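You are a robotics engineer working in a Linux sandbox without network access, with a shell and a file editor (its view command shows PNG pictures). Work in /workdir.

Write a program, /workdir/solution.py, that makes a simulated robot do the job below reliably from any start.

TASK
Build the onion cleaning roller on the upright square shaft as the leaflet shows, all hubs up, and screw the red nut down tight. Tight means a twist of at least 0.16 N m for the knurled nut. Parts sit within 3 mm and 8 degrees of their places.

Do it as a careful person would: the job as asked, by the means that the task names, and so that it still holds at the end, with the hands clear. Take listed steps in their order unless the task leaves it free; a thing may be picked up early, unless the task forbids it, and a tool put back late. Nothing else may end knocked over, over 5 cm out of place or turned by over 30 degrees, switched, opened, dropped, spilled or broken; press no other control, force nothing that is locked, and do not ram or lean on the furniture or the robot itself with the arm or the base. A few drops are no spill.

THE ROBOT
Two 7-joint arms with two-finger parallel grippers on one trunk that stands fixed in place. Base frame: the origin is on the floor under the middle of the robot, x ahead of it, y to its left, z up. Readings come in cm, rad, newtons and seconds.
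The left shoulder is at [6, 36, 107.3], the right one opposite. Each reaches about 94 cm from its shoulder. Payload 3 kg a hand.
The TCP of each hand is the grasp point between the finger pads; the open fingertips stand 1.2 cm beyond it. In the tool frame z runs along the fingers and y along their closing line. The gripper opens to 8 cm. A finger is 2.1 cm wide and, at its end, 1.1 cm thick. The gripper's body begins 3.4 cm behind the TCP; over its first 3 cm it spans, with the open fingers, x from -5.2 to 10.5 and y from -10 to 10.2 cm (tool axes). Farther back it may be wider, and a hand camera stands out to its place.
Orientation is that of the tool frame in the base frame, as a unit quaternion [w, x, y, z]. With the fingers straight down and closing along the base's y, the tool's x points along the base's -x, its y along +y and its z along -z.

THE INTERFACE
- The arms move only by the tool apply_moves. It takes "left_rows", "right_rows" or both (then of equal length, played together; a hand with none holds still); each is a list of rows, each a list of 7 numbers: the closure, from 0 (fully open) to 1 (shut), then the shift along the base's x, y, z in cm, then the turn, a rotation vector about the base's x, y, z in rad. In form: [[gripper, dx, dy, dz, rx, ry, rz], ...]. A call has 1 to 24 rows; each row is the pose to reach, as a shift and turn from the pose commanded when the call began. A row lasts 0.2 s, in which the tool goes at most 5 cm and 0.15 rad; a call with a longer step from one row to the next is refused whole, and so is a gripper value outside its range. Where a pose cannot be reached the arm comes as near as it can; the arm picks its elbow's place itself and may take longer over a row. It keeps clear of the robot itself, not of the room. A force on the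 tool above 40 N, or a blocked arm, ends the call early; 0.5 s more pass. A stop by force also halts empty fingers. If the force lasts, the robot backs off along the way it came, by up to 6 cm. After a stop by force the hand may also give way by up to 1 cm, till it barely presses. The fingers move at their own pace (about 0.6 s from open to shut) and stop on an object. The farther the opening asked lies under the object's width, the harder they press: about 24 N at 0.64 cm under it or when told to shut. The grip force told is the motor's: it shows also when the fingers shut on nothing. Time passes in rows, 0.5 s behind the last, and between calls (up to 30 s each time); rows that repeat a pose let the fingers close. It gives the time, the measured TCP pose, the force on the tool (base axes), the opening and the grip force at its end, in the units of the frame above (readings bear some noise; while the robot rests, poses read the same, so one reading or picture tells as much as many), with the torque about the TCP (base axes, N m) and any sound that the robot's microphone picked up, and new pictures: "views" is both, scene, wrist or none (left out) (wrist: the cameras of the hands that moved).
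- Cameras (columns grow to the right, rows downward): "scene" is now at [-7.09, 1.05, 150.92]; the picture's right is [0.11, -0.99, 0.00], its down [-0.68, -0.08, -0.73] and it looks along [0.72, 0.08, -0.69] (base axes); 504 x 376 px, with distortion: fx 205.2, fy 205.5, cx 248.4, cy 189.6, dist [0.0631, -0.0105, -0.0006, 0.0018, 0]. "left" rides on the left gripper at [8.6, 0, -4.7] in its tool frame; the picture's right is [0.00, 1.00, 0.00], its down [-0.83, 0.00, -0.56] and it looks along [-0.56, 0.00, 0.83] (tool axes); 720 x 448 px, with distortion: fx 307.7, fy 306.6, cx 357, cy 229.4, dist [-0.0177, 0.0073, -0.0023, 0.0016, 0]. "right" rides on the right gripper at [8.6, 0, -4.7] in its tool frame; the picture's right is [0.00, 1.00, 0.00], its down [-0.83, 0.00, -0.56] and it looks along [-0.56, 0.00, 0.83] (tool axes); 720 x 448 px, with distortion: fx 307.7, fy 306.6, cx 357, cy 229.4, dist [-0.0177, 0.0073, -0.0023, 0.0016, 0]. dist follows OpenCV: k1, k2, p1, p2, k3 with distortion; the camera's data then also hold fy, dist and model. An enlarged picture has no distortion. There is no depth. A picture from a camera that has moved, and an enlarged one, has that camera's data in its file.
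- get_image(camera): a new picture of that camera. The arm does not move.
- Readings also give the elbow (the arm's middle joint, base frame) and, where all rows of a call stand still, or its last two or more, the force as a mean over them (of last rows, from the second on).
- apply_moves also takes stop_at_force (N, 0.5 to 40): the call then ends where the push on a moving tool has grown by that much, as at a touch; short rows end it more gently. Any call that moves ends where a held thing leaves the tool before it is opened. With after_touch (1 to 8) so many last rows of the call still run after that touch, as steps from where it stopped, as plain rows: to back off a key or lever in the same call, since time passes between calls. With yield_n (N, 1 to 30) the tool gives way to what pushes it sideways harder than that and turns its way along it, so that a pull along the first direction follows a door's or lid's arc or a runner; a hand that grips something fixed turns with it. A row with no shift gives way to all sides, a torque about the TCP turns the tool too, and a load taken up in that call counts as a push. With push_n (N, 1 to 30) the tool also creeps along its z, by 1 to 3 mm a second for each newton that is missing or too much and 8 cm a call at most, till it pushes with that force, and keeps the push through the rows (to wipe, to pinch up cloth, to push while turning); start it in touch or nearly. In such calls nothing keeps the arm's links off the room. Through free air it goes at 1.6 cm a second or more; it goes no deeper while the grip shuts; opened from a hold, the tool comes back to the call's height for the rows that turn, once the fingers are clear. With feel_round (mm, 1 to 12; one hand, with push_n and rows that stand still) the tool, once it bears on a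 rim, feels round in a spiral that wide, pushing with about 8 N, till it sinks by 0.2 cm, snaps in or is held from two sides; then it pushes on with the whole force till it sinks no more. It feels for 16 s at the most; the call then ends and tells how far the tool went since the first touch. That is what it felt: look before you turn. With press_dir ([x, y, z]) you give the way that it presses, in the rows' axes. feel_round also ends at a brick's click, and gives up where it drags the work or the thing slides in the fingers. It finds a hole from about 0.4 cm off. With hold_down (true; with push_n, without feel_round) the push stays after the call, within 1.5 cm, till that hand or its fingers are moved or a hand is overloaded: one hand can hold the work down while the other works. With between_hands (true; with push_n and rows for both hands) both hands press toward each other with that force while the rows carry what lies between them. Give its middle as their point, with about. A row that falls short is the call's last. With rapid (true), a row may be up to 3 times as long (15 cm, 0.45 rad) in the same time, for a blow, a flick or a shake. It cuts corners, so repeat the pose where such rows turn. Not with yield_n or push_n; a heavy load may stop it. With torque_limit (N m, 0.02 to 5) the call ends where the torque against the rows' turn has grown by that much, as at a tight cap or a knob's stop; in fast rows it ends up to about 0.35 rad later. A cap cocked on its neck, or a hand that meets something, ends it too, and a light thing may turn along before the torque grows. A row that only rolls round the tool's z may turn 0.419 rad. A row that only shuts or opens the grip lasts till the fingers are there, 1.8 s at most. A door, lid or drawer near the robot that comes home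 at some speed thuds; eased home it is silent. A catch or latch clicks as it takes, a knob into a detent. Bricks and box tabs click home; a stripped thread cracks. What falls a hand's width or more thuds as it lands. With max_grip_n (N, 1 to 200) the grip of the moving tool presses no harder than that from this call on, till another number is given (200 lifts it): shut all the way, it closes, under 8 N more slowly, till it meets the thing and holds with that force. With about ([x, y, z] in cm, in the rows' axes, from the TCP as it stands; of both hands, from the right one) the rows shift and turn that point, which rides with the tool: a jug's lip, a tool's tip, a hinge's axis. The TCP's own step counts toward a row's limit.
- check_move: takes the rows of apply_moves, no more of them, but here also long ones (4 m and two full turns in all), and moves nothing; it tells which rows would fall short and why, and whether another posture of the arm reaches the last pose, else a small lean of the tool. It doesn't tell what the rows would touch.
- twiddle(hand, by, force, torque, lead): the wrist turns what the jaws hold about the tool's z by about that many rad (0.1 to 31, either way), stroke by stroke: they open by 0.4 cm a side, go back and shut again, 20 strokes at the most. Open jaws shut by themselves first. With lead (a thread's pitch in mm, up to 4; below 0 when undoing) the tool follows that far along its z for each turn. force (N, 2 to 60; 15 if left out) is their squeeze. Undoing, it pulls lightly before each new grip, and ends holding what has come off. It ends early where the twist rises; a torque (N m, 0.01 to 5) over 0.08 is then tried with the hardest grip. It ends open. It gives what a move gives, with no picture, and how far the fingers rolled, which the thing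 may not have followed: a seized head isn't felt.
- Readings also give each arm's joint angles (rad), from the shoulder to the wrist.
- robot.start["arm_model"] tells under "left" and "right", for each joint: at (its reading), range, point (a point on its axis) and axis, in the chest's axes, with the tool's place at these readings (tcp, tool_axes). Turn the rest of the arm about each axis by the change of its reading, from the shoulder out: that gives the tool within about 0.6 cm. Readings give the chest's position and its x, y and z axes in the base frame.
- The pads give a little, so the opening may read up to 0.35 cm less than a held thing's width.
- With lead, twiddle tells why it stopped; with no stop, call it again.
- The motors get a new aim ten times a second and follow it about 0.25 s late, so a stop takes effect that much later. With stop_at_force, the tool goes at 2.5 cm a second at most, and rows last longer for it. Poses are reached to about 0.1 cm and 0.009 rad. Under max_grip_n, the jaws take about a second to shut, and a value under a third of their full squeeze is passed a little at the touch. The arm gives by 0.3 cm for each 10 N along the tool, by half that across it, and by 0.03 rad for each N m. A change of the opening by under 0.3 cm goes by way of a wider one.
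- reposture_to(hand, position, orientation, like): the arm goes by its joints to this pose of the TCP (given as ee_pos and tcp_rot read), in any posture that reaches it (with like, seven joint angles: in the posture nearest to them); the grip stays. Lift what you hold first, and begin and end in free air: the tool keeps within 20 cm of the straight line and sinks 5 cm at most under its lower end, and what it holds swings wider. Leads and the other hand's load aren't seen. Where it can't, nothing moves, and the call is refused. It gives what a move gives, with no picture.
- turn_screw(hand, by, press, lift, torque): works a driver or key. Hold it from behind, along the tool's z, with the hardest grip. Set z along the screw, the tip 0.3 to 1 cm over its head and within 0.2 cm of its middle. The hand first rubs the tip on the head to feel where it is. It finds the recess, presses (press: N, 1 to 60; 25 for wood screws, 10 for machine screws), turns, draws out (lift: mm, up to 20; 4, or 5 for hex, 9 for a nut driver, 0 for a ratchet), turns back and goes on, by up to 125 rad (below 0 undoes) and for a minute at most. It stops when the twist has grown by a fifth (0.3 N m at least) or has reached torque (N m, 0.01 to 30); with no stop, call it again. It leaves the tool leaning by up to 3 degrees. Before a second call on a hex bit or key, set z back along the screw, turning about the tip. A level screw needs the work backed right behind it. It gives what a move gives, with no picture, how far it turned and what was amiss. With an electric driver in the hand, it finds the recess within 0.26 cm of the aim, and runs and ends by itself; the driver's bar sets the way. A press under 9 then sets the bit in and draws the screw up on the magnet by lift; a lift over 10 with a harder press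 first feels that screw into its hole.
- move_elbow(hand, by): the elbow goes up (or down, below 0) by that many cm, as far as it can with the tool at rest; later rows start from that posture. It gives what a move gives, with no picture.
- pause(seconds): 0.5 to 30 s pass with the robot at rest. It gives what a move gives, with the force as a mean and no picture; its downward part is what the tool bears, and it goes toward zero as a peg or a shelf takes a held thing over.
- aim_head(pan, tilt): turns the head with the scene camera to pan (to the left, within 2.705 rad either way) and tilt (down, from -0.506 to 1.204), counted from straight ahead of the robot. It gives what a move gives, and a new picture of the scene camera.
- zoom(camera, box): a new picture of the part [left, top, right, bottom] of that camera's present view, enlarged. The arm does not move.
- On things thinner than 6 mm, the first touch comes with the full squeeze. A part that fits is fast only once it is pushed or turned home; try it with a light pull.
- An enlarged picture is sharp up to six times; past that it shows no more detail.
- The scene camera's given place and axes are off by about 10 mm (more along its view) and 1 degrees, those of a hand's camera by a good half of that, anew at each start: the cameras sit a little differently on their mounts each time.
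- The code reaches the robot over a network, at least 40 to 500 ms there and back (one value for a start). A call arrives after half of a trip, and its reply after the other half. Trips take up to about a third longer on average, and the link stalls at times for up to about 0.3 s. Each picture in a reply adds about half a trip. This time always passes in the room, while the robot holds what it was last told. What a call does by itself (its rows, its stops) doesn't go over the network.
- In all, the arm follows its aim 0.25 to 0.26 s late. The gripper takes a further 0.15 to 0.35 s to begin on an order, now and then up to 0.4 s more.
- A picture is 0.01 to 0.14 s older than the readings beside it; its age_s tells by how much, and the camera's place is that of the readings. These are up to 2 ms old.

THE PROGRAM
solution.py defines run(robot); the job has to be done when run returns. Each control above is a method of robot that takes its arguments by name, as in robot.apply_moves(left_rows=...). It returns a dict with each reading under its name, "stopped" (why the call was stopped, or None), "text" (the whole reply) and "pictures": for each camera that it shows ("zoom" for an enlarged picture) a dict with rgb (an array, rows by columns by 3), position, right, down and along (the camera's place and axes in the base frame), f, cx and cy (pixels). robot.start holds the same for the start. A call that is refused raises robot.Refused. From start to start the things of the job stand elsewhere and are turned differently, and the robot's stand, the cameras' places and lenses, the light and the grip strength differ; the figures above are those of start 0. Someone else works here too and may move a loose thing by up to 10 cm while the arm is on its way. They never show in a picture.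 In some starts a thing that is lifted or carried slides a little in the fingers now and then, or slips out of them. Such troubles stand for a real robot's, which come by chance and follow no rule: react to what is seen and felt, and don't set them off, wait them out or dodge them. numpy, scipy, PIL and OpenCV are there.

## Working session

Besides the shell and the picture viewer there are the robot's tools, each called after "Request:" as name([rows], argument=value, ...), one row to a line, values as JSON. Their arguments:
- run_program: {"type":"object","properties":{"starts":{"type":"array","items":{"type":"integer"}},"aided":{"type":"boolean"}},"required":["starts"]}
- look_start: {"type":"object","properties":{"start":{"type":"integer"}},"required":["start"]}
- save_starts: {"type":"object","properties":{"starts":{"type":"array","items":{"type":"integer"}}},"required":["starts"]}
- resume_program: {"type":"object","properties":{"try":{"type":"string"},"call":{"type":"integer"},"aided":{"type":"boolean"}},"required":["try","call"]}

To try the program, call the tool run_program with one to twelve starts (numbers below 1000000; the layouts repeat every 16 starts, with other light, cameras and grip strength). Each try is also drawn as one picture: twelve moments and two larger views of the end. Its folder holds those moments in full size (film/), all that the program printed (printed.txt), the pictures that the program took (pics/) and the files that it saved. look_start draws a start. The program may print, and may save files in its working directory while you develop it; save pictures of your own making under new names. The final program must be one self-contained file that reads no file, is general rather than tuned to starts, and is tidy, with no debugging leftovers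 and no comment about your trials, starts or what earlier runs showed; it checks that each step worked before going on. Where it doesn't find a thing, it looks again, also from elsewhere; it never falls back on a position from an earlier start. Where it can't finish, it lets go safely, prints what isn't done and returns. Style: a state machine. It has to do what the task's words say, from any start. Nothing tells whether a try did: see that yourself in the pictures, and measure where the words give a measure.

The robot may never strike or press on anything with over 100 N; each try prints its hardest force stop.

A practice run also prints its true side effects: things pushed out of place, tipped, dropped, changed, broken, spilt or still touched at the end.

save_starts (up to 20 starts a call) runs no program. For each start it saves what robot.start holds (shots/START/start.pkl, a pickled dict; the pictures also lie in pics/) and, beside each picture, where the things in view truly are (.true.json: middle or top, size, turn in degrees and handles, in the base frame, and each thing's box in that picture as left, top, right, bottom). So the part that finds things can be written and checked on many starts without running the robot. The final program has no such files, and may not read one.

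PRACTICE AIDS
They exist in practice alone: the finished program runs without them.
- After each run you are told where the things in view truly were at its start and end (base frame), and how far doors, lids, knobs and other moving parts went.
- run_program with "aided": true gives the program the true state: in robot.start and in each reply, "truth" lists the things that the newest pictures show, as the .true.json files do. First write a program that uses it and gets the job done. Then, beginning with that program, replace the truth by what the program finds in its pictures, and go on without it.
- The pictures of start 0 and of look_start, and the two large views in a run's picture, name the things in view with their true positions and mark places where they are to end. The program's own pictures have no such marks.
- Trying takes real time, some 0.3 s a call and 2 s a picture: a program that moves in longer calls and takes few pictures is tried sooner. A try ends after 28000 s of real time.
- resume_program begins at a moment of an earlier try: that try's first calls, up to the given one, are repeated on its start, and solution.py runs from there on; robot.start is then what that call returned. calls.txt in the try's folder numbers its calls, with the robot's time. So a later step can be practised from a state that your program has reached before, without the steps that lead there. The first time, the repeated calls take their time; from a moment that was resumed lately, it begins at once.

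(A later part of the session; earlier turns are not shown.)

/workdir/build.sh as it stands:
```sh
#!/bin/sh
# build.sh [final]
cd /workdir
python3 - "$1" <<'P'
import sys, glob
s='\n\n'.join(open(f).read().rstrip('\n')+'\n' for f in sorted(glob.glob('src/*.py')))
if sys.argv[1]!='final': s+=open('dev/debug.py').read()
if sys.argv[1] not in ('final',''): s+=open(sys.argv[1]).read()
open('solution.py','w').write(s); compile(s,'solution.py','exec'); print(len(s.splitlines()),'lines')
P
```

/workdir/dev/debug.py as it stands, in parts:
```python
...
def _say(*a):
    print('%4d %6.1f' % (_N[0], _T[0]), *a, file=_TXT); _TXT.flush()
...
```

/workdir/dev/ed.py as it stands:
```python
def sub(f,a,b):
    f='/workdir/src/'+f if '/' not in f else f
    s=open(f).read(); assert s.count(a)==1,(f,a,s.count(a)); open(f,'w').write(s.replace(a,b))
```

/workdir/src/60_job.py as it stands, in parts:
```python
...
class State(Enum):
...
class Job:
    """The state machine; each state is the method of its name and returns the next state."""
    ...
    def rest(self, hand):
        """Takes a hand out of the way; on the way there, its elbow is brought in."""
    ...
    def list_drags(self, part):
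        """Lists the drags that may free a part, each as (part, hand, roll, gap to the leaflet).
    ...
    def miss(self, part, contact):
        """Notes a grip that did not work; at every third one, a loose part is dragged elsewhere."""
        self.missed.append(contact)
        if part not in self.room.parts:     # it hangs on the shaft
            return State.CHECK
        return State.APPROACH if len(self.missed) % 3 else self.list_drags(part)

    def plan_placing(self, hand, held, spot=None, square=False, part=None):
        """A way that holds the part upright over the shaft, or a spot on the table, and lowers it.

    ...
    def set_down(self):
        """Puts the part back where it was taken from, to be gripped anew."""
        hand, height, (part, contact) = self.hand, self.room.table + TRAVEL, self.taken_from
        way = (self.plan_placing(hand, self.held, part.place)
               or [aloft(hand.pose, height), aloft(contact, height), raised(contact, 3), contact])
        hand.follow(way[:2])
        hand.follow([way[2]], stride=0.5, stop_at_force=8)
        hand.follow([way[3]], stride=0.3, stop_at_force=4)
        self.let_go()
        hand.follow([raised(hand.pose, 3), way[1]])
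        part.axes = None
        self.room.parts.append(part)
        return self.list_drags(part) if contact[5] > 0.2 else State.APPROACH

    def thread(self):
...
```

```bash
cd /workdir; PYTHONPATH=dev python3 - <<'P'
from ed import sub
sub('60_job.py','''        return self.list_drags(part) if contact[5] > 0.2 else State.APPROACH
''','''        return self.list_drags(part) if contact[5] > 0.2 else self.miss(part, contact)
''')
P
cat dev/resume.py; echo ------; cat dev/resume2.py; sed -n 225,231p runs/043_start558/calls.txt
```

```text
# resume.py RUN CALL [extra.py]  -> builds solution.py that goes on from that checkpoint
import sys, glob, pickle, base64, zlib, os, re, numpy as np
run,n=sys.argv[1],int(sys.argv[2]); d=glob.glob('/workdir/runs/%s*'%run)[0]
s=int(re.search(r'start(\d+)',d).group(1))
ck=pickle.load(open(d+'/ck.pkl','rb'))[n]
st=pickle.load(open(d+'/first.pkl','rb'))
blob=base64.b64encode(zlib.compress(pickle.dumps((ck,st)))).decode()
code='''
import base64, zlib
_ck, _st = _pk.loads(zlib.decompress(base64.b64decode("%s"))); _ck = _pk.loads(_ck)
_init = Job.__init__; _jrun = Job.run
def _i(self, robot):
    robot.start = {**_st, **{k: v for k, v in robot.start.items() if k not in ('pictures', 'arm_model')}}
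    for p in _st['pictures'].values(): p['rgb'] = np.zeros(p['shape'], 'u1')
    _init(self, robot); _N[0] = %d
    for h, d in zip(self.hands, _ck['hands']): h.__dict__.update(d); h.read(robot.start)
    self.hand = self.hands[HANDS.index(_ck['hand'])]; self.step = _ck['step']; self.held = _ck['held']; self.__dict__.update(_ck['extra'])
    self.room = Room(None, None); self.room.__dict__.update(_ck['room'])
    self.room.parts = [Part({k.name: k for k in STEPS}[k], p, s) for k, p, s in _ck['parts']]
Job.__init__ = _i
Job.run = lambda self: _jrun(self, State[_ck['state'].upper()])
'''%(blob,n)
if len(sys.argv)>3: code+=open(sys.argv[3]).read()
open('/tmp/extra.py','w').write(code); os.system('/workdir/build.sh /tmp/extra.py'); print(os.path.basename(d),pickle.loads(ck)['state'],pickle.loads(ck)['step'])
------
# resume2.py RUN:CALL[:more_steps] ...  -> builds solution.py that goes on from whichever checkpoint matches
import sys, glob, pickle, base64, zlib, os, re, numpy as np
cks=[]
for a in sys.argv[1:]:
    if a.endswith('.py'): continue
    run,n,*more=a.split(':'); n=int(n); d='/workdir/runs/'+run
    ck=pickle.load(open(d+'/ck.pkl','rb'))[n]; st=pickle.load(open(d+'/first.pkl','rb'))
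    t=[float(l.split()[1]) for l in open(d+'/log.txt') if l[:4].strip()==str(n)][-1]
    cks.append((t,n,ck,st,int(more[0]) if more else 1)); print(run,n,t,pickle.loads(ck)['state'],pickle.loads(ck)['step'])
blob=base64.b64encode(zlib.compress(pickle.dumps(cks))).decode()
code='''
import base64, zlib
_cks = _pk.loads(zlib.decompress(base64.b64decode("%s"))); _ST = [None]
_init = Job.__init__; _jrun = Job.run
def _i(self, robot):
    def off(c):
        k = _pk.loads(c[2]); return sum(np.linalg.norm(h['pose'][:3] - robot.start[n + '_ee_pos']) for n, h in zip(HANDS, k['hands'])) + abs(c[0] - (robot.start.get('t') or c[0]))
    t, n, _ck, _st, more = min(_cks, key=off); _ck = _pk.loads(_ck); _ST[0] = _ck['state']
    robot.start = {**_st, **{k: v for k, v in robot.start.items() if k not in ('pictures', 'arm_model')}}
    for p in _st['pictures'].values(): p['rgb'] = np.zeros(p['shape'], 'u1')
    _init(self, robot); _N[0] = n; _STOP[0] = _ck['step'] + more
    _pk.dump({**_st, 'pictures': {c: {k: v for k, v in p.items() if k != 'rgb'} for c, p in _st['pictures'].items()}}, open('first.pkl', 'wb'))
    for h, d in zip(self.hands, _ck['hands']): h.__dict__.update(d); h.read(robot.start)
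    self.hand = self.hands[HANDS.index(_ck['hand'])]; self.step = _ck['step']; self.held = _ck['held']; self.__dict__.update(_ck['extra'])
    self.room = Room(None, np.zeros(4)); self.room.__dict__.update(_ck['room'])
    self.room.parts = [Part({k.name: k for k in STEPS}[k], p, s) for k, p, s in _ck['parts']]
Job.__init__ = _i
Job.run = lambda self: _jrun(self, State[_ST[0].upper()])
'''%blob
for a in sys.argv[1:]:
    if a.endswith('.py'): code+=open(a).read()
open('/tmp/extra.py','w').write(code); os.system('/workdir/build.sh /tmp/extra.py')
225 724.5 s apply_moves
226 726.3 s apply_moves
227 726.4 s zoom
228 732.5 s apply_moves
229 736.5 s apply_moves
230 736.6 s get_image
231 740.2 s get_image
```

```bash
cd /workdir; python3 dev/resume2.py 043_start558:230:1
```

```text
1776 lines
043_start558 230 736.5 approach 10
```

Request:
resume_program(try="043_start558", call=230)

```text
start 558: the program ran to its end; ended at 786 s after 20 calls; force stops 0; side effects: none; picture: runs/044_start558/film.png
truly, at the start (base frame, cm): ball bearing middle [62.8, -30.9, 74.6], turned -138.0 degrees; end flange middle [54.2, -25.4, 74.6], turned -162.0 degrees; blue star middle [77.7, -13.8, 74.9], turned -171.0 degrees; white spacer middle [54.5, -15.1, 74.5], turned 172.0 degrees; yellow star middle [90.2, -11.4, 74.9], turned -164.0 degrees; white spacer middle [48.1, -10.7, 74.5], turned 163.0 degrees; blue star middle [91.9, -25.3, 74.9], turned -162.0 degrees; white spacer middle [40.9, -8.5, 74.5], turned -168.0 degrees; yellow star middle [92.8, -43.6, 74.9], turned -179.0 degrees; white spacer middle [31.8, -10.9, 74.5], turned 169.0 degrees; blue star middle [80.9, -28.7, 74.9], turned 180.0 degrees; end flange middle [44.2, -27.2,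 74.6], turned -161.0 degrees; ball bearing middle [44.0, -17.8, 74.6], turned -173.0 degrees; white spacer middle [37.4, -17.7, 74.5], turned 169.0 degrees; drive pulley middle [33.9, -38.4, 74.8], turned 167.0 degrees; knurled nut middle [36.0, -25.7, 74.8], turned -6.0 degrees
truly, at the end (base frame, cm): ball bearing middle [64.0, -17.5, 77.0], turned -96.0 degrees; end flange middle [64.0, -17.5, 78.2], turned 180.0 degrees; blue star middle [64.0, -17.5, 79.8], turned -180.0 degrees; white spacer middle [54.5, -15.1, 74.5], turned 172.0 degrees; yellow star middle [64.0, -17.5, 81.6], turned 179.0 degrees; white spacer middle [64.0, -17.5, 83.0], turned 163.0 degrees; blue star middle [64.0, -17.5, 90.2], turned -90.0 degrees; yellow star middle [64.0, -17.5, 87.3], turned -179.0 degrees; white spacer middle [31.8, -10.9, 74.5], turned 169.0 degrees; blue star middle [64.0, -17.5, 84.4], turned -180.0 degrees; end flange middle [44.2, -27.2, 74.6], turned -161.0 degrees; ball bearing middle [44.0, -17.8, 74.6], turned -173.0 degrees; drive pulley middle [33.9, -38.4, 74.8], turned 167.0 degrees; knurled nut middle [36.0, -25.7, 74.8], turned -6.0 degrees; leaflet middle [65.1, -47.1, 87.3], turned 175.0 degrees
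calls 250 sim 785.6 real 46 cpu 12
```

```bash
cd /workdir; cat runs/044_start558/log.txt | tr -s ' ' | sed 's/ e \[[^]]*\]//' | cut -c1-170 | head -50
```

```text
 230 0.0 APPROACH 10 blue star
 230 0.0 plan 0 / 19 None
 230 0.0 plan 0 / 19 None
 231 739.0 move right 20 {} [69.51, -33.09, 111.2] F [0.1, 0.1, -0.7] w 4.64 q [-0.21 0.37 0.22 1.46 0.19 1.49 1. ] 
 232 742.2 move right 13 {} [54.85, -35.91, 116.31] F [0.3, 0.6, 0.5] w 4.64 q [-0.28 -0.24 0.26 2.09 0.06 1.28 -0.02] 
 233 743.5 reposture_to {'hand': 'right', 'position': [54.95, -35.96333333333333, 116.39320202529858], 'orientation': [0.0009999650739972992, 0.015858417155983462, 0.9998
 234 745.3 move right 6 {} [43.97, -36.01, 116.43] F [-0.5, 0.4, -0.3] w 4.64 q [-0.01 -0.57 0.01 2.38 0. 1.33 0.03] 
 234 745.3 APPROACH 10 blue star
 234 745.3 plan 6 / 19 (0.42, array([ 64.09, -17.88, 97.03, -1.5 , 0. , 0.75]))
 235 750.8 move right 20 {} [82.94, -30.06, 106.03] F [0.0, -0.7, -0.7] w 4.64 q [-0.06 0.61 0.02 1.33 0.69 1.04 1.64] 
 236 754.0 move right 13 {} [88.63, -29.16, 81.61] F [-0.1, 0.2, 0.3] w 4.64 q [-0.05 1.09 0.13 1.17 0.92 0.56 1.54] 
 237 754.0 parts [('blue', 92.0, -25.4, 0.88)] 0.5
 237 754.0 fit blue star place [ 91.97 -25.35 74.03] moved [-0.04 0.09 0. ] turn [ 0. 0. 18.21] score 0.75 3.1
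 237 754.0 plan 2 / 5 (0.42, array([ 64.23, -17.83, 97.03, -1.03, 0. , 0.75]))
 237 754.0 GRIP 10 blue star
 238 759.6 move right 5 {} [90.72, -26.91, 78.41] F [-1.1, -0.4, 0.8] w 4.64 q [0. 1.27 0.11 0.93 0.87 0.58 1.64] 
 239 761.8 move right 8 {'stop_at_force': 6} [91.68, -25.62, 76.62] F [0.5, 0.8, 0.5] w 4.64 q [0.04 1.4 0.09 0.74 0.83 0.62 1.71] 
 240 763.5 move right 1 {} [91.68, -25.62, 76.6] F [-0.4, -0.1, 0.0] w 3.07 q [0.04 1.4 0.09 0.74 0.83 0.62 1.71] 
 241 764.9 move right 4 {} [90.2, -27.39, 79.22] F [0.3, 0.2, -0.5] w 3.07 q [-0.01 1.22 0.11 0.99 0.88 0.58 1.62] 
 241 764.9 CARRY 10 blue star
 241 764.9 plan 2 / 5 (0.42, array([ 64.27, -17.89, 97. , -1.03, -0. , 0.75]))
 242 770.1 move right 22 {} [64.28, -17.85, 103.42] F [0.2, 0.2, -0.9] w 3.07 q [-0.08 0.41 0.22 1.67 0.59 1.44 0.97] 
 243 770.1 fit blue star place [ 64.11 -17.53 100.74] moved [-0.04 0.06 0.15] turn [-0.42 0.18 0.19] score 0.54 2.3
 243 770.1 plan 4 / 5 (1.5, array([ 64.3 , -17.97, 97.1 , -1.03, 0.01, 0.76]))
 243 770.1 THREAD 10 blue star
 244 774.1 move right 4 {} [64.31, -17.95, 102.62] F [0.2, 0.2, 0.2] w 3.07 q [-0.09 0.42 0.22 1.68 0.6 1.43 0.95] 
 245 775.9 move right 6 {'stop_at_force': 6} [64.21, -18.0, 100.45] F [0.9, 0.1, -0.9] w 3.07 q [-0.08 0.44 0.21 1.7 0.6 1.39 0.93] 
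 246 780.0 move right 17 {'stop_at_force': 8} [64.23, -17.95, 96.6] F [0.1, 2.1, 0.0] w 3.07 q [-0.07 0.49 0.21 1.72 0.61 1.33 0.89] 
 247 781.2 move right 1 {} [64.24, -18.0, 96.58] F [0.3, -0.6, -0.1] w 4.56 q [-0.07 0.49 0.21 1.72 0.61 1.33 0.89] 
 247 781.2 CHECK 10 blue star
 248 783.0 move right 6 {} [64.38, -18.0, 105.34] F [-0.7, -0.3, -0.9] w 4.56 q [-0.09 0.4 0.21 1.64 0.6 1.48 0.98] 
 248 783.0 plan 18 / 25 (1.5, array([ 64.07, -17.55, 105.43, -1.03, 0. , 0. ]))
 249 785.6 move right 9 {} [64.09, -17.53, 105.42] F [0.8, 0.1, 0.4] w 4.56 q [ 0.16 0.2 0.16 1.85 -0.04 1.09 1.36] 
 250 785.6 fit blue star place [ 64.06 -17.49 89.83] moved [-0.01 0.06 -0.9 ] turn [ 0. 0. -2.04] score 0.31 2.1
 250 785.6 colour 1.0
```

```bash
cd /workdir; PYTHONPATH=dev python3 - <<'P'
from ed import sub
sub('60_job.py','''        """Notes a grip that did not work; at every third one, a loose part is dragged elsewhere."""
''','''        """Notes a grip that did not work; tries another, then another posture, then another place."""
''')
sub('60_job.py','''            return State.CHECK
        return State.APPROACH if len(self.missed) % 3 else self.list_drags(part)
''','''            return State.CHECK
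        if len(self.missed) % 3 == 2:
            self.rest(self.hand)
        return State.APPROACH if len(self.missed) % 3 else self.list_drags(part)
''')
P
cat > /tmp/force.py <<'P'
import sys as _sys
_ct = Job.can_thread; _K=[0]
def _c(self, *a):
    if _sys._getframe(1).f_code.co_name == 'approach' and _K[0] < 3:
        _K[0] += 1; _say('  FORCED rejection'); return False
    return _ct(self, *a)
Job.can_thread = _c
P
python3 dev/resume2.py 043_start558:230:1 /tmp/force.py
```

```text
1785 lines
043_start558 230 736.5 approach 10
```

Request:
resume_program(try="043_start558", call=230)

```text
start 558: the program ran to its end; ended at 868 s after 40 calls; force stops 0; side effects: none; picture: runs/045_start558/film.png
truly, at the start (base frame, cm): ball bearing middle [62.8, -30.9, 74.6], turned -138.0 degrees; end flange middle [54.2, -25.4, 74.6], turned -162.0 degrees; blue star middle [77.7, -13.8, 74.9], turned -171.0 degrees; white spacer middle [54.5, -15.1, 74.5], turned 172.0 degrees; yellow star middle [90.2, -11.4, 74.9], turned -164.0 degrees; white spacer middle [48.1, -10.7, 74.5], turned 163.0 degrees; blue star middle [91.9, -25.3, 74.9], turned -162.0 degrees; white spacer middle [40.9, -8.5, 74.5], turned -168.0 degrees; yellow star middle [92.8, -43.6, 74.9], turned -179.0 degrees; white spacer middle [31.8, -10.9, 74.5], turned 169.0 degrees; blue star middle [80.9, -28.7, 74.9], turned 180.0 degrees; end flange middle [44.2, -27.2, 74.6], turned -161.0 degrees; ball bearing middle [44.0, -17.8, 74.6], turned -173.0 degrees; white spacer middle [37.4, -17.7, 74.5], turned 169.0 degrees; drive pulley middle [33.9, -38.4, 74.8], turned 167.0 degrees; knurled nut middle [36.0, -25.7, 74.8], turned -6.0 degrees
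truly, at the end (base frame, cm): ball bearing middle [64.0, -17.5, 77.0], turned -96.0 degrees; end flange middle [64.0, -17.5, 78.2], turned 180.0 degrees; blue star middle [64.0, -17.5, 79.8], turned -180.0 degrees; white spacer middle [54.5, -15.1, 74.5], turned 172.0 degrees; yellow star middle [64.0, -17.5, 81.6], turned 179.0 degrees; white spacer middle [64.0, -17.5, 83.0], turned 163.0 degrees; blue star middle [64.0, -17.5, 90.2], turned -90.0 degrees; white spacer middle [64.0, -17.5, 85.9], turned 169.0 degrees; yellow star middle [64.0, -17.5, 87.3], turned -179.0 degrees; white spacer middle [31.8, -10.9, 74.5], turned 169.0 degrees; blue star middle [64.0, -17.5, 84.4], turned -180.0 degrees; end flange middle [44.2, -27.2, 74.6], turned -161.0 degrees; ball bearing middle [44.0, -17.8, 74.6], turned -173.0 degrees; white spacer middle [64.0, -17.5, 88.8], turned 163.0 degrees; drive pulley middle [33.9, -38.4, 74.8], turned 167.0 degrees; knurled nut middle [36.0, -25.7, 74.8], turned -6.0 degrees
calls 270 sim 867.6 real 119 cpu 37
```

```bash
cd /workdir; cp dev/solution_final_036.py solution.py; cat runs/045_start558/log.txt | tr -s ' ' | sed 's/ e \[[^]]*\]//' | grep -v "  move\| move \| plan " | cut -c1-150 | head -60
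```

```text
 230 0.0 APPROACH 10 blue star
 233 743.8 reposture_to {'hand': 'right', 'position': [54.98, -35.973333333333336, 116.36986869196524], 'orientation': [0.00133306477330381, 0.0158552
 234 745.6 APPROACH 10 blue star
 237 754.1 parts [('blue', 92.0, -25.4, 0.88)] 0.4
 237 754.1 fit blue star place [ 91.96 -25.33 74.03] moved [-0.04 0.11 0. ] turn [ 0. 0. 18.34] score 0.75 2.6
 237 754.1 FORCED rejection
 237 754.1 APPROACH 10 blue star
 238 754.1 parts [('blue', 92.0, -25.4, 0.88)] 0.4
 238 754.1 fit blue star place [ 91.96 -25.33 74.03] moved [-0.02 0.12 0. ] turn [ 0. 0. 18.35] score 0.75 2.7
 238 754.1 FORCED rejection
 241 770.8 APPROACH 10 blue star
 244 779.4 parts [('blue', 92.0, -25.4, 0.88)] 0.3
 244 779.4 fit blue star place [ 91.98 -25.33 74.03] moved [-0. 0.11 0. ] turn [ 0. 0. 18.32] score 0.75 2.3
 244 779.4 FORCED rejection
 244 779.4 DRAG 10 blue star
 246 786.2 parts [('blue', 92.0, -25.4, 0.92)] 0.4
 246 786.2 fit blue star place [ 91.97 -25.37 74.03] moved [-0.08 0.02 0. ] turn [ 0. 0. 18.15] score 0.74 2.4
 256 831.5 parts [('blue', 84.0, -25.4, 0.88)] 0.5
 256 831.5 fit blue star place [ 83.95 -25.32 74.03] moved [-0.08 0.1 0. ] turn [ 0. 0. 17.65] score 0.71 2.7
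 256 831.5 APPROACH 10 blue star
 258 839.9 parts [('blue', 84.1, -25.3, 0.89)] 0.4
 258 839.9 fit blue star place [ 83.98 -25.31 74.03] moved [-0.1 -0.06 0. ] turn [ 0. 0. 17.77] score 0.76 2.6
 258 839.9 GRIP 10 blue star
 262 849.9 CARRY 10 blue star
 264 855.2 fit blue star place [ 64.2 -17.62 100.96] moved [0.03 0.02 0.17] turn [-0.11 -0.6 0.01] score 0.54 2.1
 264 855.2 THREAD 10 blue star
 268 865.8 CHECK 10 blue star
 270 867.6 fit blue star place [ 64.01 -17.49 89.83] moved [-0.06 0.06 -0.9 ] turn [0. 0. 0.2] score 0.48 2.2
 270 867.6 colour 1.0
```

```bash
cd /workdir && cat build.sh && ls src && ./build.sh final && wc solution.py && python3 -m py_compile solution.py && echo ok
```

```text
#!/bin/sh
# build.sh [final]
cd /workdir
python3 - "$1" <<'P'
import sys, glob
s='\n\n'.join(open(f).read().rstrip('\n')+'\n' for f in sorted(glob.glob('src/*.py')))
if sys.argv[1]!='final': s+=open('dev/debug.py').read()
if sys.argv[1] not in ('final',''): s+=open(sys.argv[1]).read()
open('solution.py','w').write(s); compile(s,'solution.py','exec'); print(len(s.splitlines()),'lines')
P
10_base.py
20_parts.py
30_arm.py
40_plan.py
50_hand.py
60_job.py
1672 lines
 1672  9751 81612 solution.py
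ok
```

```bash
cd /workdir && cp solution.py dev/solution_final_046.py && sed -n 1,620p solution.py
```

```text
"""Builds the onion cleaning roller on its shaft and screws the knurled nut down.

The hand cameras are calibrated on the four screws of the shaft's base plate. Each part is
then found, gripped from above, measured in the fingers, threaded on the shaft and let go to
slide home. Lengths are in cm, angles in rad, all in the robot's base frame.
"""
from collections import Counter
from contextlib import suppress
from copy import copy
from dataclasses import dataclass
from enum import Enum, auto
from itertools import islice

import cv2
import numpy as np
from scipy.optimize import least_squares
from scipy.spatial.transform import Rotation


# ----------------------------------------------------------------------------- the kit

@dataclass(frozen=True)
class Kind:
    """A kind of part; heights count from its underside."""
    name: str
    colour: str
    radius: float
    height: float
    grip_radius: float
    shoulder: float     # the fingertips stay above this height
    waist: float        # the height of the outline that is seen from above
    face: float         # the radius at which its top face shows its colour
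    square: bool        # whether its bore is square


BEARING = Kind("ball bearing", "red", 2.1, 1.2, 2.1, 0.0, 1.2, 1.5, False)
FLANGE = Kind("end flange", "dark", 2.9, 1.3, 1.5, 0.33, 0.3, 1.3, True)
BLUE = Kind("blue star", "blue", 4.1, 1.8, 1.6, 0.8, 0.9, 1.3, True)
YELLOW = Kind("yellow star", "yellow", 4.1, 1.8, 1.6, 0.8, 0.9, 1.3, True)
SPACER = Kind("white spacer", "pale", 1.5, 1.1, 1.5, 0.0, 1.0, 1.3, False)
PULLEY = Kind("drive pulley", "yellow", 2.6, 1.6, 2.6, 0.0, 1.1, 1.9, True)
NUT = Kind("knurled nut", "red", 1.6, 1.6, 1.6, 0.3, 1.1, 1.0, False)
STARS = (BLUE, YELLOW)
STEPS = (BEARING, FLANGE, BLUE, SPACER, YELLOW, SPACER, BLUE, SPACER, YELLOW, SPACER, BLUE,
         FLANGE, BEARING, SPACER, PULLEY, NUT)

# The base plate and its shaft; heights count from the table.
PLATE_HALF, PLATE_TOP = 5.4, 1.0
SCREW_HALF, SCREW_TOP = 4.2, 1.25
SEAT, SQUARE_TOP, STUD_TOP = 2.4, 22.9, 24.9
THREAD_PITCH_MM, TWIST, SQUEEZE = 1.25, 0.23, 25
WORK_AREA = (20.0, 34.0)    # how far from the table's middle a part may reach, in depth and sideways
CORNERS = np.array([[1, 1, 0], [-1, 1, 0], [-1, -1, 0], [1, -1, 0]], float)

# The leaflet's board, and its drawings as (across, up the board, +1 yellow or -1 blue).
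BOARD_WIDTH, BOARD_LENGTH, BOARD_LEAN = 42.0, 30.4, np.radians(30)
DRAWINGS = ((-16.2, 4.5, 1), (14.0, 4.0, 1), (12.1, 4.0, -1), (15.9, 4.0, -1), (-16.3, 8.5, 1),
            (-8.1, 10.7, -1), (-8.1, 8.4, 1), (-0.2, 8.4, -1), (-16.2, 17.4, 1), (-16.2, 14.9, -1),
            (-8.2, 15.3, 1), (-0.1, 17.4, -1), (-0.1, 15.0, 1), (7.9, 15.3, -1), (15.9, 17.4, 1),
            (15.9, 14.9, -1), (7.9, 24.0, -1), (15.9, 21.7, -1))

# The gripper, in its tool frame.
FINGERTIP, FINGER_HALF, PALM, OPENING = 1.2, 1.05, 3.4, 8.0
CAMERA_PLACE = np.array([8.58, 0.0, -4.66])
CAMERA_AXES = np.array([[0, 1, 0], [-0.8267, 0, -0.5626], [-0.5626, 0, 0.8267]]).T
MOUNT_PLAY = np.array([2.5, 2.5, 3.5, 0.05, 0.05, 0.05])    # the most that a camera may be off its place
DOWN = np.diag([-1.0, 1.0, -1.0])
UP = np.array([0.0, 0.0, 1.0])
HANDS = ("left", "right")
PLAIN_POSTURE = [0.0, -0.2, 0.0, 2.1, 0.0, 1.3, 0.0]


# ----------------------------------------------------------------------------- geometry

def turn(vector):
    """Rotation matrices of rotation vectors."""
    vector = np.asarray(vector, float)
    flat = Rotation.from_rotvec(vector.reshape(-1, 3)).as_matrix()
    return flat.reshape(vector.shape[:-1] + (3, 3))


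def turn_z(angle):
    return turn(np.multiply.outer(angle, UP))


def rotation_vector(matrix):
    flat = Rotation.from_matrix(matrix.reshape(-1, 3, 3)).as_rotvec()
    return flat.reshape(matrix.shape[:-2] + (3,))


def wrap(angle, period=2 * np.pi):
    return (angle + period / 2) % period - period / 2


def tool_axes(pose):
    """Tool axes of poses (x, y, z, yaw, roll, lean); a positive lean raises the camera."""
    angles = np.asarray(pose, float)[..., 3:]
    flat = Rotation.from_euler("ZXY", angles.reshape(-1, 3)).as_matrix() @ DOWN
    return flat.reshape(angles.shape[:-1] + (3, 3))


def leaning(yaws, leans):
    """Tool axes with these yaws and leans, and no roll."""
    return turn_z(yaws) @ turn(np.outer(leans, [0, 1, 0])) @ DOWN


def pose_of(position, axes, yaw):
    """Poses of these places and tool axes, wound to lie within half a turn of a yaw."""
    angles = Rotation.from_matrix(axes @ DOWN).as_euler("ZXY")
    angles[..., 0] = yaw + wrap(angles[..., 0] - yaw)
    return np.concatenate([position, angles], -1)


def raised(pose, by):
    return pose + np.r_[0, 0, by, 0, 0, 0]


def apart(poses, others):
    """How far poses lie apart, with a turn counted as the arc that it sweeps at 8 cm."""
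    return np.linalg.norm((poses - others) * [1, 1, 1, 8, 8, 8], axis=-1)


def level_grid(centre, half, step):
    """Points of a level square, rows along x and columns along y."""
    ticks = np.arange(-round(half / step), round(half / step) + 1) * step
    x, y = np.meshgrid(ticks, ticks, indexing="ij")
    return np.asarray(centre, float) + np.stack([x, y, 0 * x], -1)


def ramp(value, low, high):
    return np.clip((value - low) / (high - low), 0, 1).astype(np.float32)


def ring_mean(image, inner, outer, step):
    """The mean of a map over a ring round each of its points."""
    reach = int(outer / step) + 1
    radius = np.hypot(*np.mgrid[-reach:reach + 1, -reach:reach + 1]) * step
    kernel = ramp(radius, inner - step / 2, inner + step / 2) * ramp(radius, outer + step / 2,
                                                                     outer - step / 2)
    return cv2.filter2D(image, -1, kernel / kernel.sum(), borderType=cv2.BORDER_CONSTANT)


def sectors(image, radius, step):
    """What a map holds at a radius from each of its points, in twelve directions."""
    angles = np.arange(12) * np.pi / 6
    shifts = np.c_[np.cos(angles), np.sin(angles)] * radius / step
    return np.array([cv2.warpAffine(image, np.c_[np.eye(2), shift], image.shape[1::-1]) for shift in shifts])


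def peak(score):
    return np.unravel_index(np.argmax(score), score.shape)


# ----------------------------------------------------------------------------- pictures

class View:
    """A picture with its camera; mount is the camera's shift and turn from its given place."""

    def __init__(self, picture, mount=np.zeros(6)):
        self.picture = picture
        self.log = np.log(np.asarray(picture["rgb"], np.float32) + 10)
        axes = np.array([picture["right"], picture["down"], picture["along"]], float).T
        self.given_axes = Rotation.from_matrix(axes).as_matrix()
        self.given_place = np.array(picture["position"], float)
        self.focal = np.array([picture["f"], picture.get("fy", picture["f"])], float)
        self.middle = np.array([picture["cx"], picture["cy"]], float)
        self.size = np.array(self.log.shape[1::-1])
        self.remount(mount)

    def remount(self, mount):
        self.place = self.given_place + self.given_axes @ mount[:3]
        self.axes = self.given_axes @ turn(mount[3:])

    def tool(self):
        """The TCP and the tool's axes of the hand that took the picture."""
        axes = Rotation.from_matrix(self.given_axes @ CAMERA_AXES.T).as_matrix()
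        return self.given_place - axes @ CAMERA_PLACE, axes

    def fingers(self, opening):
        """The pixels that the hand's own fingers cover."""
        tcp, axes = self.tool()
        mask = np.zeros(self.log.shape[:2], np.uint8)
        profile = ((-0.05, 1.3), (1.3, 1.3), (3.0, -3.0), (0.1, -3.0))
        for side in (-1, 1):
            corners = np.array([(x, side * (opening / 2 + y), z) for x in (-1.1, 1.1) for y, z in profile])
            pixels = self.project(tcp + corners @ axes.T).astype(np.int32)
            cv2.fillConvexPoly(mask, cv2.convexHull(pixels), 1)
        return mask > 0

    def project(self, points):
        local = (points - self.place) @ self.axes
        flat = np.clip(local[..., :2] / np.maximum(local[..., 2:], 1e-3), -1.7, 1.7)
        if self.picture.get("dist") is not None:
            k1, k2, p1, p2, k3 = self.picture["dist"]
            x, y = flat[..., 0], flat[..., 1]
            r = x * x + y * y
            gain = 1 + r * (k1 + r * (k2 + r * k3))
            flat = np.stack([x * gain + 2 * p1 * x * y + p2 * (r + 2 * x * x),
                             y * gain + p1 * (r + 2 * y * y) + 2 * p2 * x * y], -1)
        return flat * self.focal + self.middle

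    def shows(self, points):
        pixel = self.project(points)
        return np.all((pixel >= 1) & (pixel <= self.size - 2), -1)

    def sample(self, points, image=None):
        """The picture's log colours, or a map of the same size, at a 2-D array of points."""
        pixel = self.project(points).astype(np.float32)
        return cv2.remap(self.log if image is None else image, pixel, None, cv2.INTER_LINEAR)

    def tint(self, window):
        """Log colours against the median of their surroundings."""
        rgb = np.ascontiguousarray(self.picture["rgb"], np.uint8)
        return self.log - np.log(cv2.medianBlur(rgb, window | 1).astype(np.float32) + 10)


def tealness(tint):
    red, green, blue = np.moveaxis(tint, -1, 0)
    return ramp(green - red, 0.12, 0.24) * ramp(np.abs(blue - green - 0.05), 0.3, 0.18)


def yellowness(tint):
    return (tint[..., 0] + tint[..., 1]) / 2 - tint[..., 2]


def find_plate(views):
    """The rough middle of the teal base plate's top, or None."""
    step, best, found = 0.5, 0.6, None
    maps = [tealness(view.tint(view.size[0] // 5)) for view in views]
    for height in np.arange(56.0, 96.0, 2.0):
        grid = level_grid([55, 0, height], 75, step)
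        score = 0
        for view, teal in zip(views, maps):
            flat = view.sample(grid, teal)
            score = score + np.maximum(ring_mean(flat, 3.2, 5.2, step) - ring_mean(flat, 8, 10, step)
                                       - ring_mean(flat, 0, 2.3, step) / 2 - 0.3, 0)
        if score.max() > best:
            best, found = score.max(), grid[peak(score)]
    return found


def find_screws(view, middle):
    """Pixels of three or four of the base plate's screws, each with its direction from the middle."""
    step = 0.035
    grid = level_grid(middle, 9.5, step)
    flat, shown = view.sample(grid), view.shows(grid)
    radius = np.linalg.norm(grid - middle, axis=-1)
    zones = shown & (radius > 8), shown & (np.abs(radius - 4.1) < 0.9)
    if min(zone.sum() for zone in zones) < 2000:
        return []
    green, grey = cv2.GaussianBlur(flat[..., 1] - flat[..., 0], (0, 0), 2), flat.mean(-1)
    table, plate = (np.median(green[zone]) for zone in zones)
    teal = ramp((green - table) / max(plate - table, 0.05), 0.25, 0.45) * shown
    socket = ring_mean(grey, 0.3, 0.46, step) - ring_mean(grey, 0, 0.22, step)
    socket *= cv2.dilate(np.uint8(ring_mean(teal, 0.65, 0.95, step) > 0.75), np.ones((9, 9)))
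    spots = []
    while socket.max() > 0.15 and len(spots) < 4:
        offset = np.linalg.norm(grid - grid[peak(socket)], axis=-1)
        weight = np.maximum(socket - 0.7 * socket.max(), 0) * (offset < 0.4)
        spots.append(np.einsum("ij,ijk->k", weight, grid) / weight.sum())
        socket *= offset > 6
    if len(spots) < 3:
        return []
    diagonal = max(((one, other) for one in spots for other in spots),
                   key=lambda pair: np.linalg.norm(pair[0] - pair[1]))
    arms = spots - np.mean(diagonal, 0)
    if np.abs(np.linalg.norm(arms, axis=1) / (SCREW_HALF * np.sqrt(2)) - 1).max() > 0.18:
        return []
    away = middle - view.place
    along, beside, _ = (arms @ turn_z(np.arctan2(away[1], away[0]))).T
    clear = (along < 0) | (np.abs(beside) > 1.9)    # not half hidden by the shaft
    return [(np.arctan2(arms[index, 1], arms[index, 0]), view.project(spots[index]))
            for index in np.flatnonzero(clear)]


def calibrate(sightings, middle):
    """Fits a camera's mount to its (view, screws) of the plate.

    Returns the mount, the middle of the screws, the plate's yaw and the misfit in pixels.
    """
    yaw = wrap(sightings[0][1][0][0] - np.pi / 4, np.pi / 2)

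    def misfit(guess):
        errors = []
        for view, screws in sightings:
            view.remount(guess[:6])
            index = [round((angle - yaw - np.pi / 4) / (np.pi / 2)) % 4 for angle, _ in screws]
            points = guess[6:9] + (CORNERS[index] * SCREW_HALF) @ turn_z(guess[9]).T
            error = view.project(points) - [pixel for _, pixel in screws]
            errors.extend((error - 0.8 * error.mean(0)).ravel())    # the arm's own error is common
        return np.r_[errors, guess[:6] / MOUNT_PLAY * 0.8]

    first = least_squares(misfit, np.r_[np.zeros(6), middle, yaw])
    fit = least_squares(misfit, first.x, loss="cauchy", f_scale=0.4)
    return fit.x[:6], fit.x[6:9], fit.x[9], np.median(np.abs(fit.fun[:-6]))


def board_points(board, across, up):
    """Points on the leaflet's board; board is the middle of its foot and the yaw it leans to."""
    back = np.array([np.cos(board[3]), np.sin(board[3]), 0])
    slope = back * np.sin(BOARD_LEAN) + UP * np.cos(BOARD_LEAN)
    return board[:3] + np.multiply.outer(across, np.cross(back, UP)) + np.multiply.outer(up, slope)


def find_board(views, foot, near=None):
    """Where the leaflet stands, by the blue and yellow of its drawings; near is an earlier guess."""
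    maps = [np.clip(cv2.GaussianBlur(yellowness(view.tint(41)), (0, 0), 1.5), -0.2, 0.2) / 0.2
            for view in views]
    if near is None:
        step, grid, yaws = 0.5, level_grid(foot, 70, 0.5), np.radians(np.arange(0, 360, 1.5))
    else:
        step, grid = 0.25, level_grid(np.r_[near[:2], foot[2]], 30, 0.25)
        yaws = near[3] + np.radians(np.arange(-6, 6.1, 0.75))
    layers = {}
    for _, up, _ in DRAWINGS:
        points = grid + UP * up * np.cos(BOARD_LEAN)
        layers[up] = (sum(view.sample(points, tint) for view, tint in zip(views, maps))
                      / np.maximum(sum(view.shows(points) for view in views), 2)).astype(np.float32)
    best, found = 0.2 * len(DRAWINGS), near
    for yaw in yaws:
        score = 0
        for across, up, sign in DRAWINGS:
            shift = board_points(np.r_[0, 0, 0, yaw], across, up) / step
            warp = np.array([[1, 0, -shift[1]], [0, 1, -shift[0]]])
            score = score + sign * cv2.warpAffine(layers[up], warp, grid.shape[:2])
        if score.max() > best:
            best, found = score.max(), np.r_[grid[peak(score)], yaw]
    return found


# ----------------------------------------------------------------------------- finding parts

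@dataclass(eq=False)
class Part:
    """A loose part; place is the middle of its lower face. Its axes are known once it is measured."""
    kind: Kind
    place: np.ndarray
    score: float = 0.0
    axes: np.ndarray = None

    @property
    def axis(self):
        return UP if self.axes is None else self.axes[:, 2]

    @property
    def hub_down(self):
        return self.axis[2] < 0

    @property
    def tilt(self):
        """The turn by which it lies off the level."""
        return turn(np.cross(UP, self.axis) * np.sign(self.axis[2]))

    def lies_like(self, other):
        return np.linalg.norm(self.place - other.place) < 0.8 and self.axis @ other.axis > np.cos(0.1)


def colour_maps(tint):
    """How much each point has each colour of the kit, from its log colours against the table's."""
    bright, yellow = tint.mean(-1), yellowness(tint)
    red = tint[..., 0] - tint[..., 1]
    plain = ramp(np.abs(yellow), 0.3, 0.15) * ramp(np.abs(red), 0.22, 0.12)
    return {
        "blue": ramp(-yellow, 0.25, 0.5),
        "yellow": ramp(yellow, 0.3, 0.55) * ramp(red / np.maximum(yellow, 0.1), 0.9, 0.6),
        "red": ramp(red, 0.15, 0.35) * ramp(red / np.maximum(yellow, 0.1), 0.7, 1.1),
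        "dark": ramp(-bright, 0.3, 0.55) * ramp(np.abs(yellow), 0.4, 0.25) * ramp(red, 0.3, 0.2),
        "pale": plain * ramp(bright, -0.55, -0.35),
    }


def table_colour(view, centre):
    """The table's log colour round a point, or the picture's own where that is out of view."""
    points = level_grid(centre, 13, 0.5)
    colours = view.sample(points)[view.shows(points) & (np.abs(points - centre).max(-1) > 6.2)]
    if len(colours) < 40:
        colours = view.log[::4, ::4].reshape(-1, 3)
    return np.median(colours[colours.mean(1) >= np.percentile(colours.mean(1), 40)], 0)


def part_scores(tint, shown, step):
    """For each kind, a map of how well a part with its middle at each point fits the colours."""
    bright = tint.mean(-1)
    dim = np.where(shown, -bright, np.median(-bright[shown]) if shown.any() else 0)
    shade = cv2.medianBlur(np.uint8(np.clip(dim, 0, 0.35) * 500), int(13 / step) | 1) / np.float32(500)
    maps = {name: value * shown for name, value in colour_maps(tint + shade[..., None]).items()}

    def mean(name, inner, outer):
        return ring_mean(maps[name], inner, outer, step)

    def alone(radius):
        return ramp(mean("pale", radius + 0.7, radius + 1.4), 0.3, 0.6)

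    def star(colour):
        arms = mean(colour, 2.9, 3.7)
        return ((mean(colour, 1.1, 2.3) - mean(colour, 4.6, 5.4) - mean(colour, 0, 0.4) / 8)
                * ramp(arms, 0.12, 0.25) * ramp(arms, 0.95, 0.8) * alone(4.1))

    inside, on, outside = (sectors(bright, radius, step) for radius in (0.6, 1.25, 2.0))
    white_ring = np.sort(on - (inside + outside) / 2, 0)[1:7].mean(0)
    rim = sectors(tint, 3.35, step) - sectors(tint, 2.45, step)
    grey_disc = (cv2.blur(np.sort(np.abs(rim).max(-1), 0)[1:5].mean(0), (3, 3))
                 * ramp(np.median(rim.mean(-1), 0), 0.1, 0.25)
                 * ramp(ring_mean(colour_maps(tint - 0.18)["dark"] * shown, 1.2, 2.7, step), 0.6, 0.9))
    return {
        BLUE: star("blue"),
        YELLOW: star("yellow"),
        PULLEY: (mean("yellow", 1.2, 2.4) - 2.5 * mean("yellow", 3.1, 3.9)) * alone(2.6),
        FLANGE: np.maximum((mean("dark", 0, 3.0) - mean("dark", 3.3, 4.0)) * alone(2.9), 2.8 * grey_disc),
        NUT: (mean("red", 0.55, 1.3) - 2 * mean("red", 1.9, 2.6)) * alone(1.6),
        BEARING: 1.2 * (mean("red", 1.35, 1.7) - 1.5 * mean("red", 0, 1.0)
                        - mean("red", 2.3, 3.0)) * alone(2.1),
        SPACER: (white_ring / (np.abs(white_ring) + 0.06) * alone(1.5)
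                 * ramp(mean("pale", 1.05, 1.45), 0.6, 0.9)),
    }


def find_parts(view, room, centre, half, opening):
    """The loose parts that a picture shows on the table within half of centre."""
    step = 0.15
    grid = level_grid(np.r_[centre[:2], room.table + 1.2], half + 6, step)
    tint = view.sample(grid) - table_colour(view, room.inward(centre, 5))
    shown = (view.shows(grid) & ~room.hidden(view.place, grid)
             & (view.sample(grid, np.uint8(view.fingers(opening))) == 0))
    found = []
    for kind, score in part_scores(tint, shown, step).items():
        while score.max() > 0.62:
            spot = grid[peak(score)]
            place = spot + (spot - view.place) * (1.2 - kind.waist) / (view.place[2] - spot[2])
            if np.abs(place - centre)[:2].max() < half:
                found.append(Part(kind, np.r_[place[:2], room.table], score.max()))
            score = score * (np.linalg.norm(grid - spot, axis=-1) > 1.6 * kind.radius)
    return distinct(found)


def distinct(parts, older=()):
    """The best of each group of sightings that would overlap; older ones give way to all others."""
    kept = []
    for part in [*sorted(parts, key=lambda part: -part.score), *older]:
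        if all(np.linalg.norm(part.place - other.place) > 0.6 * (part.kind.radius + other.kind.radius)
               for other in kept):
            kept.append(part)
    return kept


def colour_share(view, room, kind, place):
    """How much of the near side of its top face has the part's colour, were it at this place."""
    toward = view.place - place
    angles = np.arctan2(toward[1], toward[0]) + np.linspace(-1.6, 1.6, 21)
    ring = place + np.c_[kind.face * np.cos(angles), kind.face * np.sin(angles), kind.height + 0 * angles]
    tint = view.sample(ring[None]) - table_colour(view, room.foot)
    return colour_maps(tint)[kind.colour].mean()


# ----------------------------------------------------------------------------- measuring parts

STAR_ARM = np.array([(0.92, -1.76), (1.68, -2.15), (2.61, -2.40), (3.46, -2.27), (3.65, -2.07),
                     (3.61, -1.85), (2.77, -1.60), (2.22, -1.30), (1.80, -0.91)])


def edge(corners, height, face, hole=False, spacing=0.22):
    """Rows of point, tangent, face normal and wall normal along an anticlockwise level outline."""
    rows = []
    for start, end in zip(corners[:-1], corners[1:]):
        length = np.linalg.norm(end - start)
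        along = (end - start) / length
        wall = np.zeros(2) if hole else np.array([along[1], -along[0]])
        count = max(1, round(length / spacing))
        for share in (np.arange(count) + 0.5) / count:
            rows.append([np.r_[start + share * (end - start), height], np.r_[along, 0],
                         face * UP, np.r_[wall, 0]])
    return rows


def circle(radius, height, face, hole=False):
    angles = np.linspace(0, 2 * np.pi, 41)
    return edge(radius * np.c_[np.cos(angles), np.sin(angles)], height, face, hole, spacing=9)


def square_hole(height):
    corners = CORNERS[[0, 1, 2, 3, 0], :2] * 0.765
    return edge(corners, height, 1, True, 0.11) + edge(corners, 0, -1, True, 0.11)


def star_edges():
    rows = square_hole(1.8) + circle(1.575, 1.8, 1)
    for angle in np.arange(8) * np.pi / 4:
        arm = STAR_ARM @ turn_z(angle)[:2, :2].T
        rows += edge(arm, 0.8, 1, spacing=0.5) + edge(arm, 0, -1, spacing=0.5)
    return rows


OUTLINES = {kind: np.array(rows, np.float32) for kind, rows in {
    BEARING: (circle(2.02, 1.2, 1) + circle(2.04, 0, -1) + circle(1.75, 1.2, 1, True)
              + circle(1.26, 1.2, 1, True) + circle(1.04, 1.2, 1, True)),
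    FLANGE: square_hole(1.3) + circle(1.5, 1.3, 1) + circle(2.88, 0.33, 1) + circle(2.87, 0, -1),
    BLUE: star_edges(),
    YELLOW: star_edges(),
    SPACER: circle(1.46, 1.1, 1) + circle(1.45, 0, -1) + circle(1.04, 1.1, 1, True),
    PULLEY: square_hole(1.6) + circle(2.56, 1.6, 1) + circle(2.55, 0, -1),
    NUT: circle(1.49, 1.6, 1) + circle(1.48, 0.5, -1) + circle(0.42, 1.6, 1, True),
}.items()}


def edge_map(view, blur, hidden):
    """The picture's edge tensor at a blur in pixels, scaled to steps of log colour."""
    smooth = cv2.GaussianBlur(view.log, (0, 0), blur)
    scale = np.hypot(blur, 1.2) * 2.5 / 8
    across, down = (cv2.Sobel(smooth, -1, *order) * scale for order in ((1, 0), (0, 1)))
    tensor = np.stack([(across * across - down * down).mean(-1), (2 * across * down).mean(-1)], -1)
    return (tensor * (~hidden)[..., None]).astype(np.float32)


def edge_scores(view, tensor, kind, places, axes):
    """How well the outline lies on the picture's edges, for many poses of a part."""
    eye = np.einsum("nji,nj->ni", axes, view.place - places).astype(np.float32)
    point, tangent, face, wall = np.moveaxis(OUTLINES[kind], 1, 0)
    visible = np.zeros((len(places), len(point)), bool)
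    for normal in (face, wall):
        visible |= eye @ normal.T > np.sum(point * normal, -1) + 0.1
    to_world = np.swapaxes(axes, 1, 2)
    pixel = view.project(point @ to_world + places[:, None])
    along = view.project((point + 0.02 * tangent) @ to_world + places[:, None]) - pixel
    along /= np.linalg.norm(along, axis=-1, keepdims=True) + 1e-9
    value = cv2.remap(tensor, pixel.astype(np.float32), None, cv2.INTER_LINEAR)
    step = np.sqrt(np.maximum(value[..., 0] * (along[..., 1] ** 2 - along[..., 0] ** 2)
                              - value[..., 1] * 2 * along[..., 0] * along[..., 1], 0))
    return np.sum(step / (step + 0.12) * visible, 1) / np.maximum(visible.sum(1), 1)


def fit_part(view, kind, place, axes, spread, frame=np.eye(3), hidden=None):
    """Finds a part's pose near a guess by laying its outline on the picture's edges.

    spread bounds the shifts along the frame's axes, the tilts about its x and y and the spin
    about the part's own axis. Returns the middle of its underside, its axes and the score.
    """
    random = np.random.default_rng(0)
    spread = np.asarray(spread, float) * np.r_[np.ones(5), kind.square]
    hidden = np.zeros(view.log.shape[:2], bool) if hidden is None else hidden
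    pixels_per_cm = view.focal[0] / np.linalg.norm(view.place - place)
    middle = place + axes[:, 2] * kind.height / 2

    def poses(guesses):
        turned = turn(guesses[:, 3:5] @ frame[:, :2].T) @ axes @ turn_z(guesses[:, 5])
        return middle + guesses[:, :3] @ frame.T - turned[:, :, 2] * kind.height / 2, turned

    guesses = random.uniform(-1, 1, (4000, 6)) * spread
    for blur in (0.1, 0.08, 0.06, 0.045, 0.035, 0.028, 0.022, 0.018, 0.015, 0.015, 0.015, 0.015):
        tensor = edge_map(view, max(blur * pixels_per_cm, 0.7), hidden)
        scores = edge_scores(view, tensor, kind, *poses(guesses))
        best = guesses[np.argsort(-scores)[:40]]
        pick = random.integers(0, 40, (3, 500))
        jitter = random.normal(0, blur, (500, 6)) * [0.5, 0.5, 0.5, 0.25, 0.25, 0.3]
        stride = (best[pick[1]] - best[pick[2]]) * random.uniform(0, 0.7, (500, 1))
        guesses = np.r_[best, best[pick[0] // 2] + stride + jitter]
        guesses[:, :5] = np.clip(guesses[:, :5], -spread[:5], spread[:5])
        guesses[:, 5] *= kind.square
    places, turned = poses(best[:1])
    return places[0], turned[0], scores.max()


def measure_loose(view, room, part, hidden):
    """Measures a loose part: flat and hub up or, after a fall, propped on something or hub down.

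    Tells whether its outline was found.
    """
    kind, spot, fits = part.kind, room.floor_under(part.place), []
    crowded = room.clutter_distance(spot + UP / 2, part) < kind.radius
    for axes in (np.eye(3), DOWN) if kind in (FLANGE, *STARS) else (np.eye(3),):
        flipped = kind.height * (axes is DOWN)
        for lift, play, tilt in ((0.0, 0.9, 0.0), (0.6, 1.2, 0.4)):
            place, turned, score = fit_part(view, kind, spot + UP * (lift + flipped), axes,
                                            (play, play, lift, tilt, tilt, np.pi / 4), hidden=hidden)
            doubt = 0.04 * lift + 0.11 * (axes is DOWN)     # the rarer lays have to fit clearly better
            fits.append((score - doubt, score, place + flipped * turned[:, 2], turned))
            _, score, part.place, part.axes = max(fits, key=lambda fit: fit[0])
            if score > 0.52 and (lift or not crowded):
                return True
    return False


# ----------------------------------------------------------------------------- the room and the arms

def box_distance(points, half):
    """Distance from points, given in a box's own frame, to the box."""
    beyond = np.abs(points) - half
    return np.linalg.norm(np.maximum(beyond, 0), axis=-1) + np.minimum(beyond.max(-1), 0)


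def post_distance(points, foot, radius, height):
    """Distance from points to an upright cylinder."""
    local = points - foot
    return box_distance(np.stack([np.hypot(local[..., 0], local[..., 1]), local[..., 2]], -1),
                        np.array([radius, height]))


class Room:
    """What is known of the table: the shaft with its stack, the leaflet and the loose parts."""

    def __init__(self, foot, board):
        self.foot = foot
        self.yaw = board[3]
        self.board = board
        self.stack = SEAT
        self.stack_radius = 2.9
        self.parts = []

    @property
    def table(self):
        return self.foot[2]

    @property
    def axes(self):
        """The table's axes: those of the base plate, with the first pointing at the leaflet."""
        return turn_z(self.board[3] + wrap(self.yaw - self.board[3], np.pi / 2))

    @property
    def back(self):
        """The level direction from the table's front to its back."""
        return self.axes[:, 0]
```

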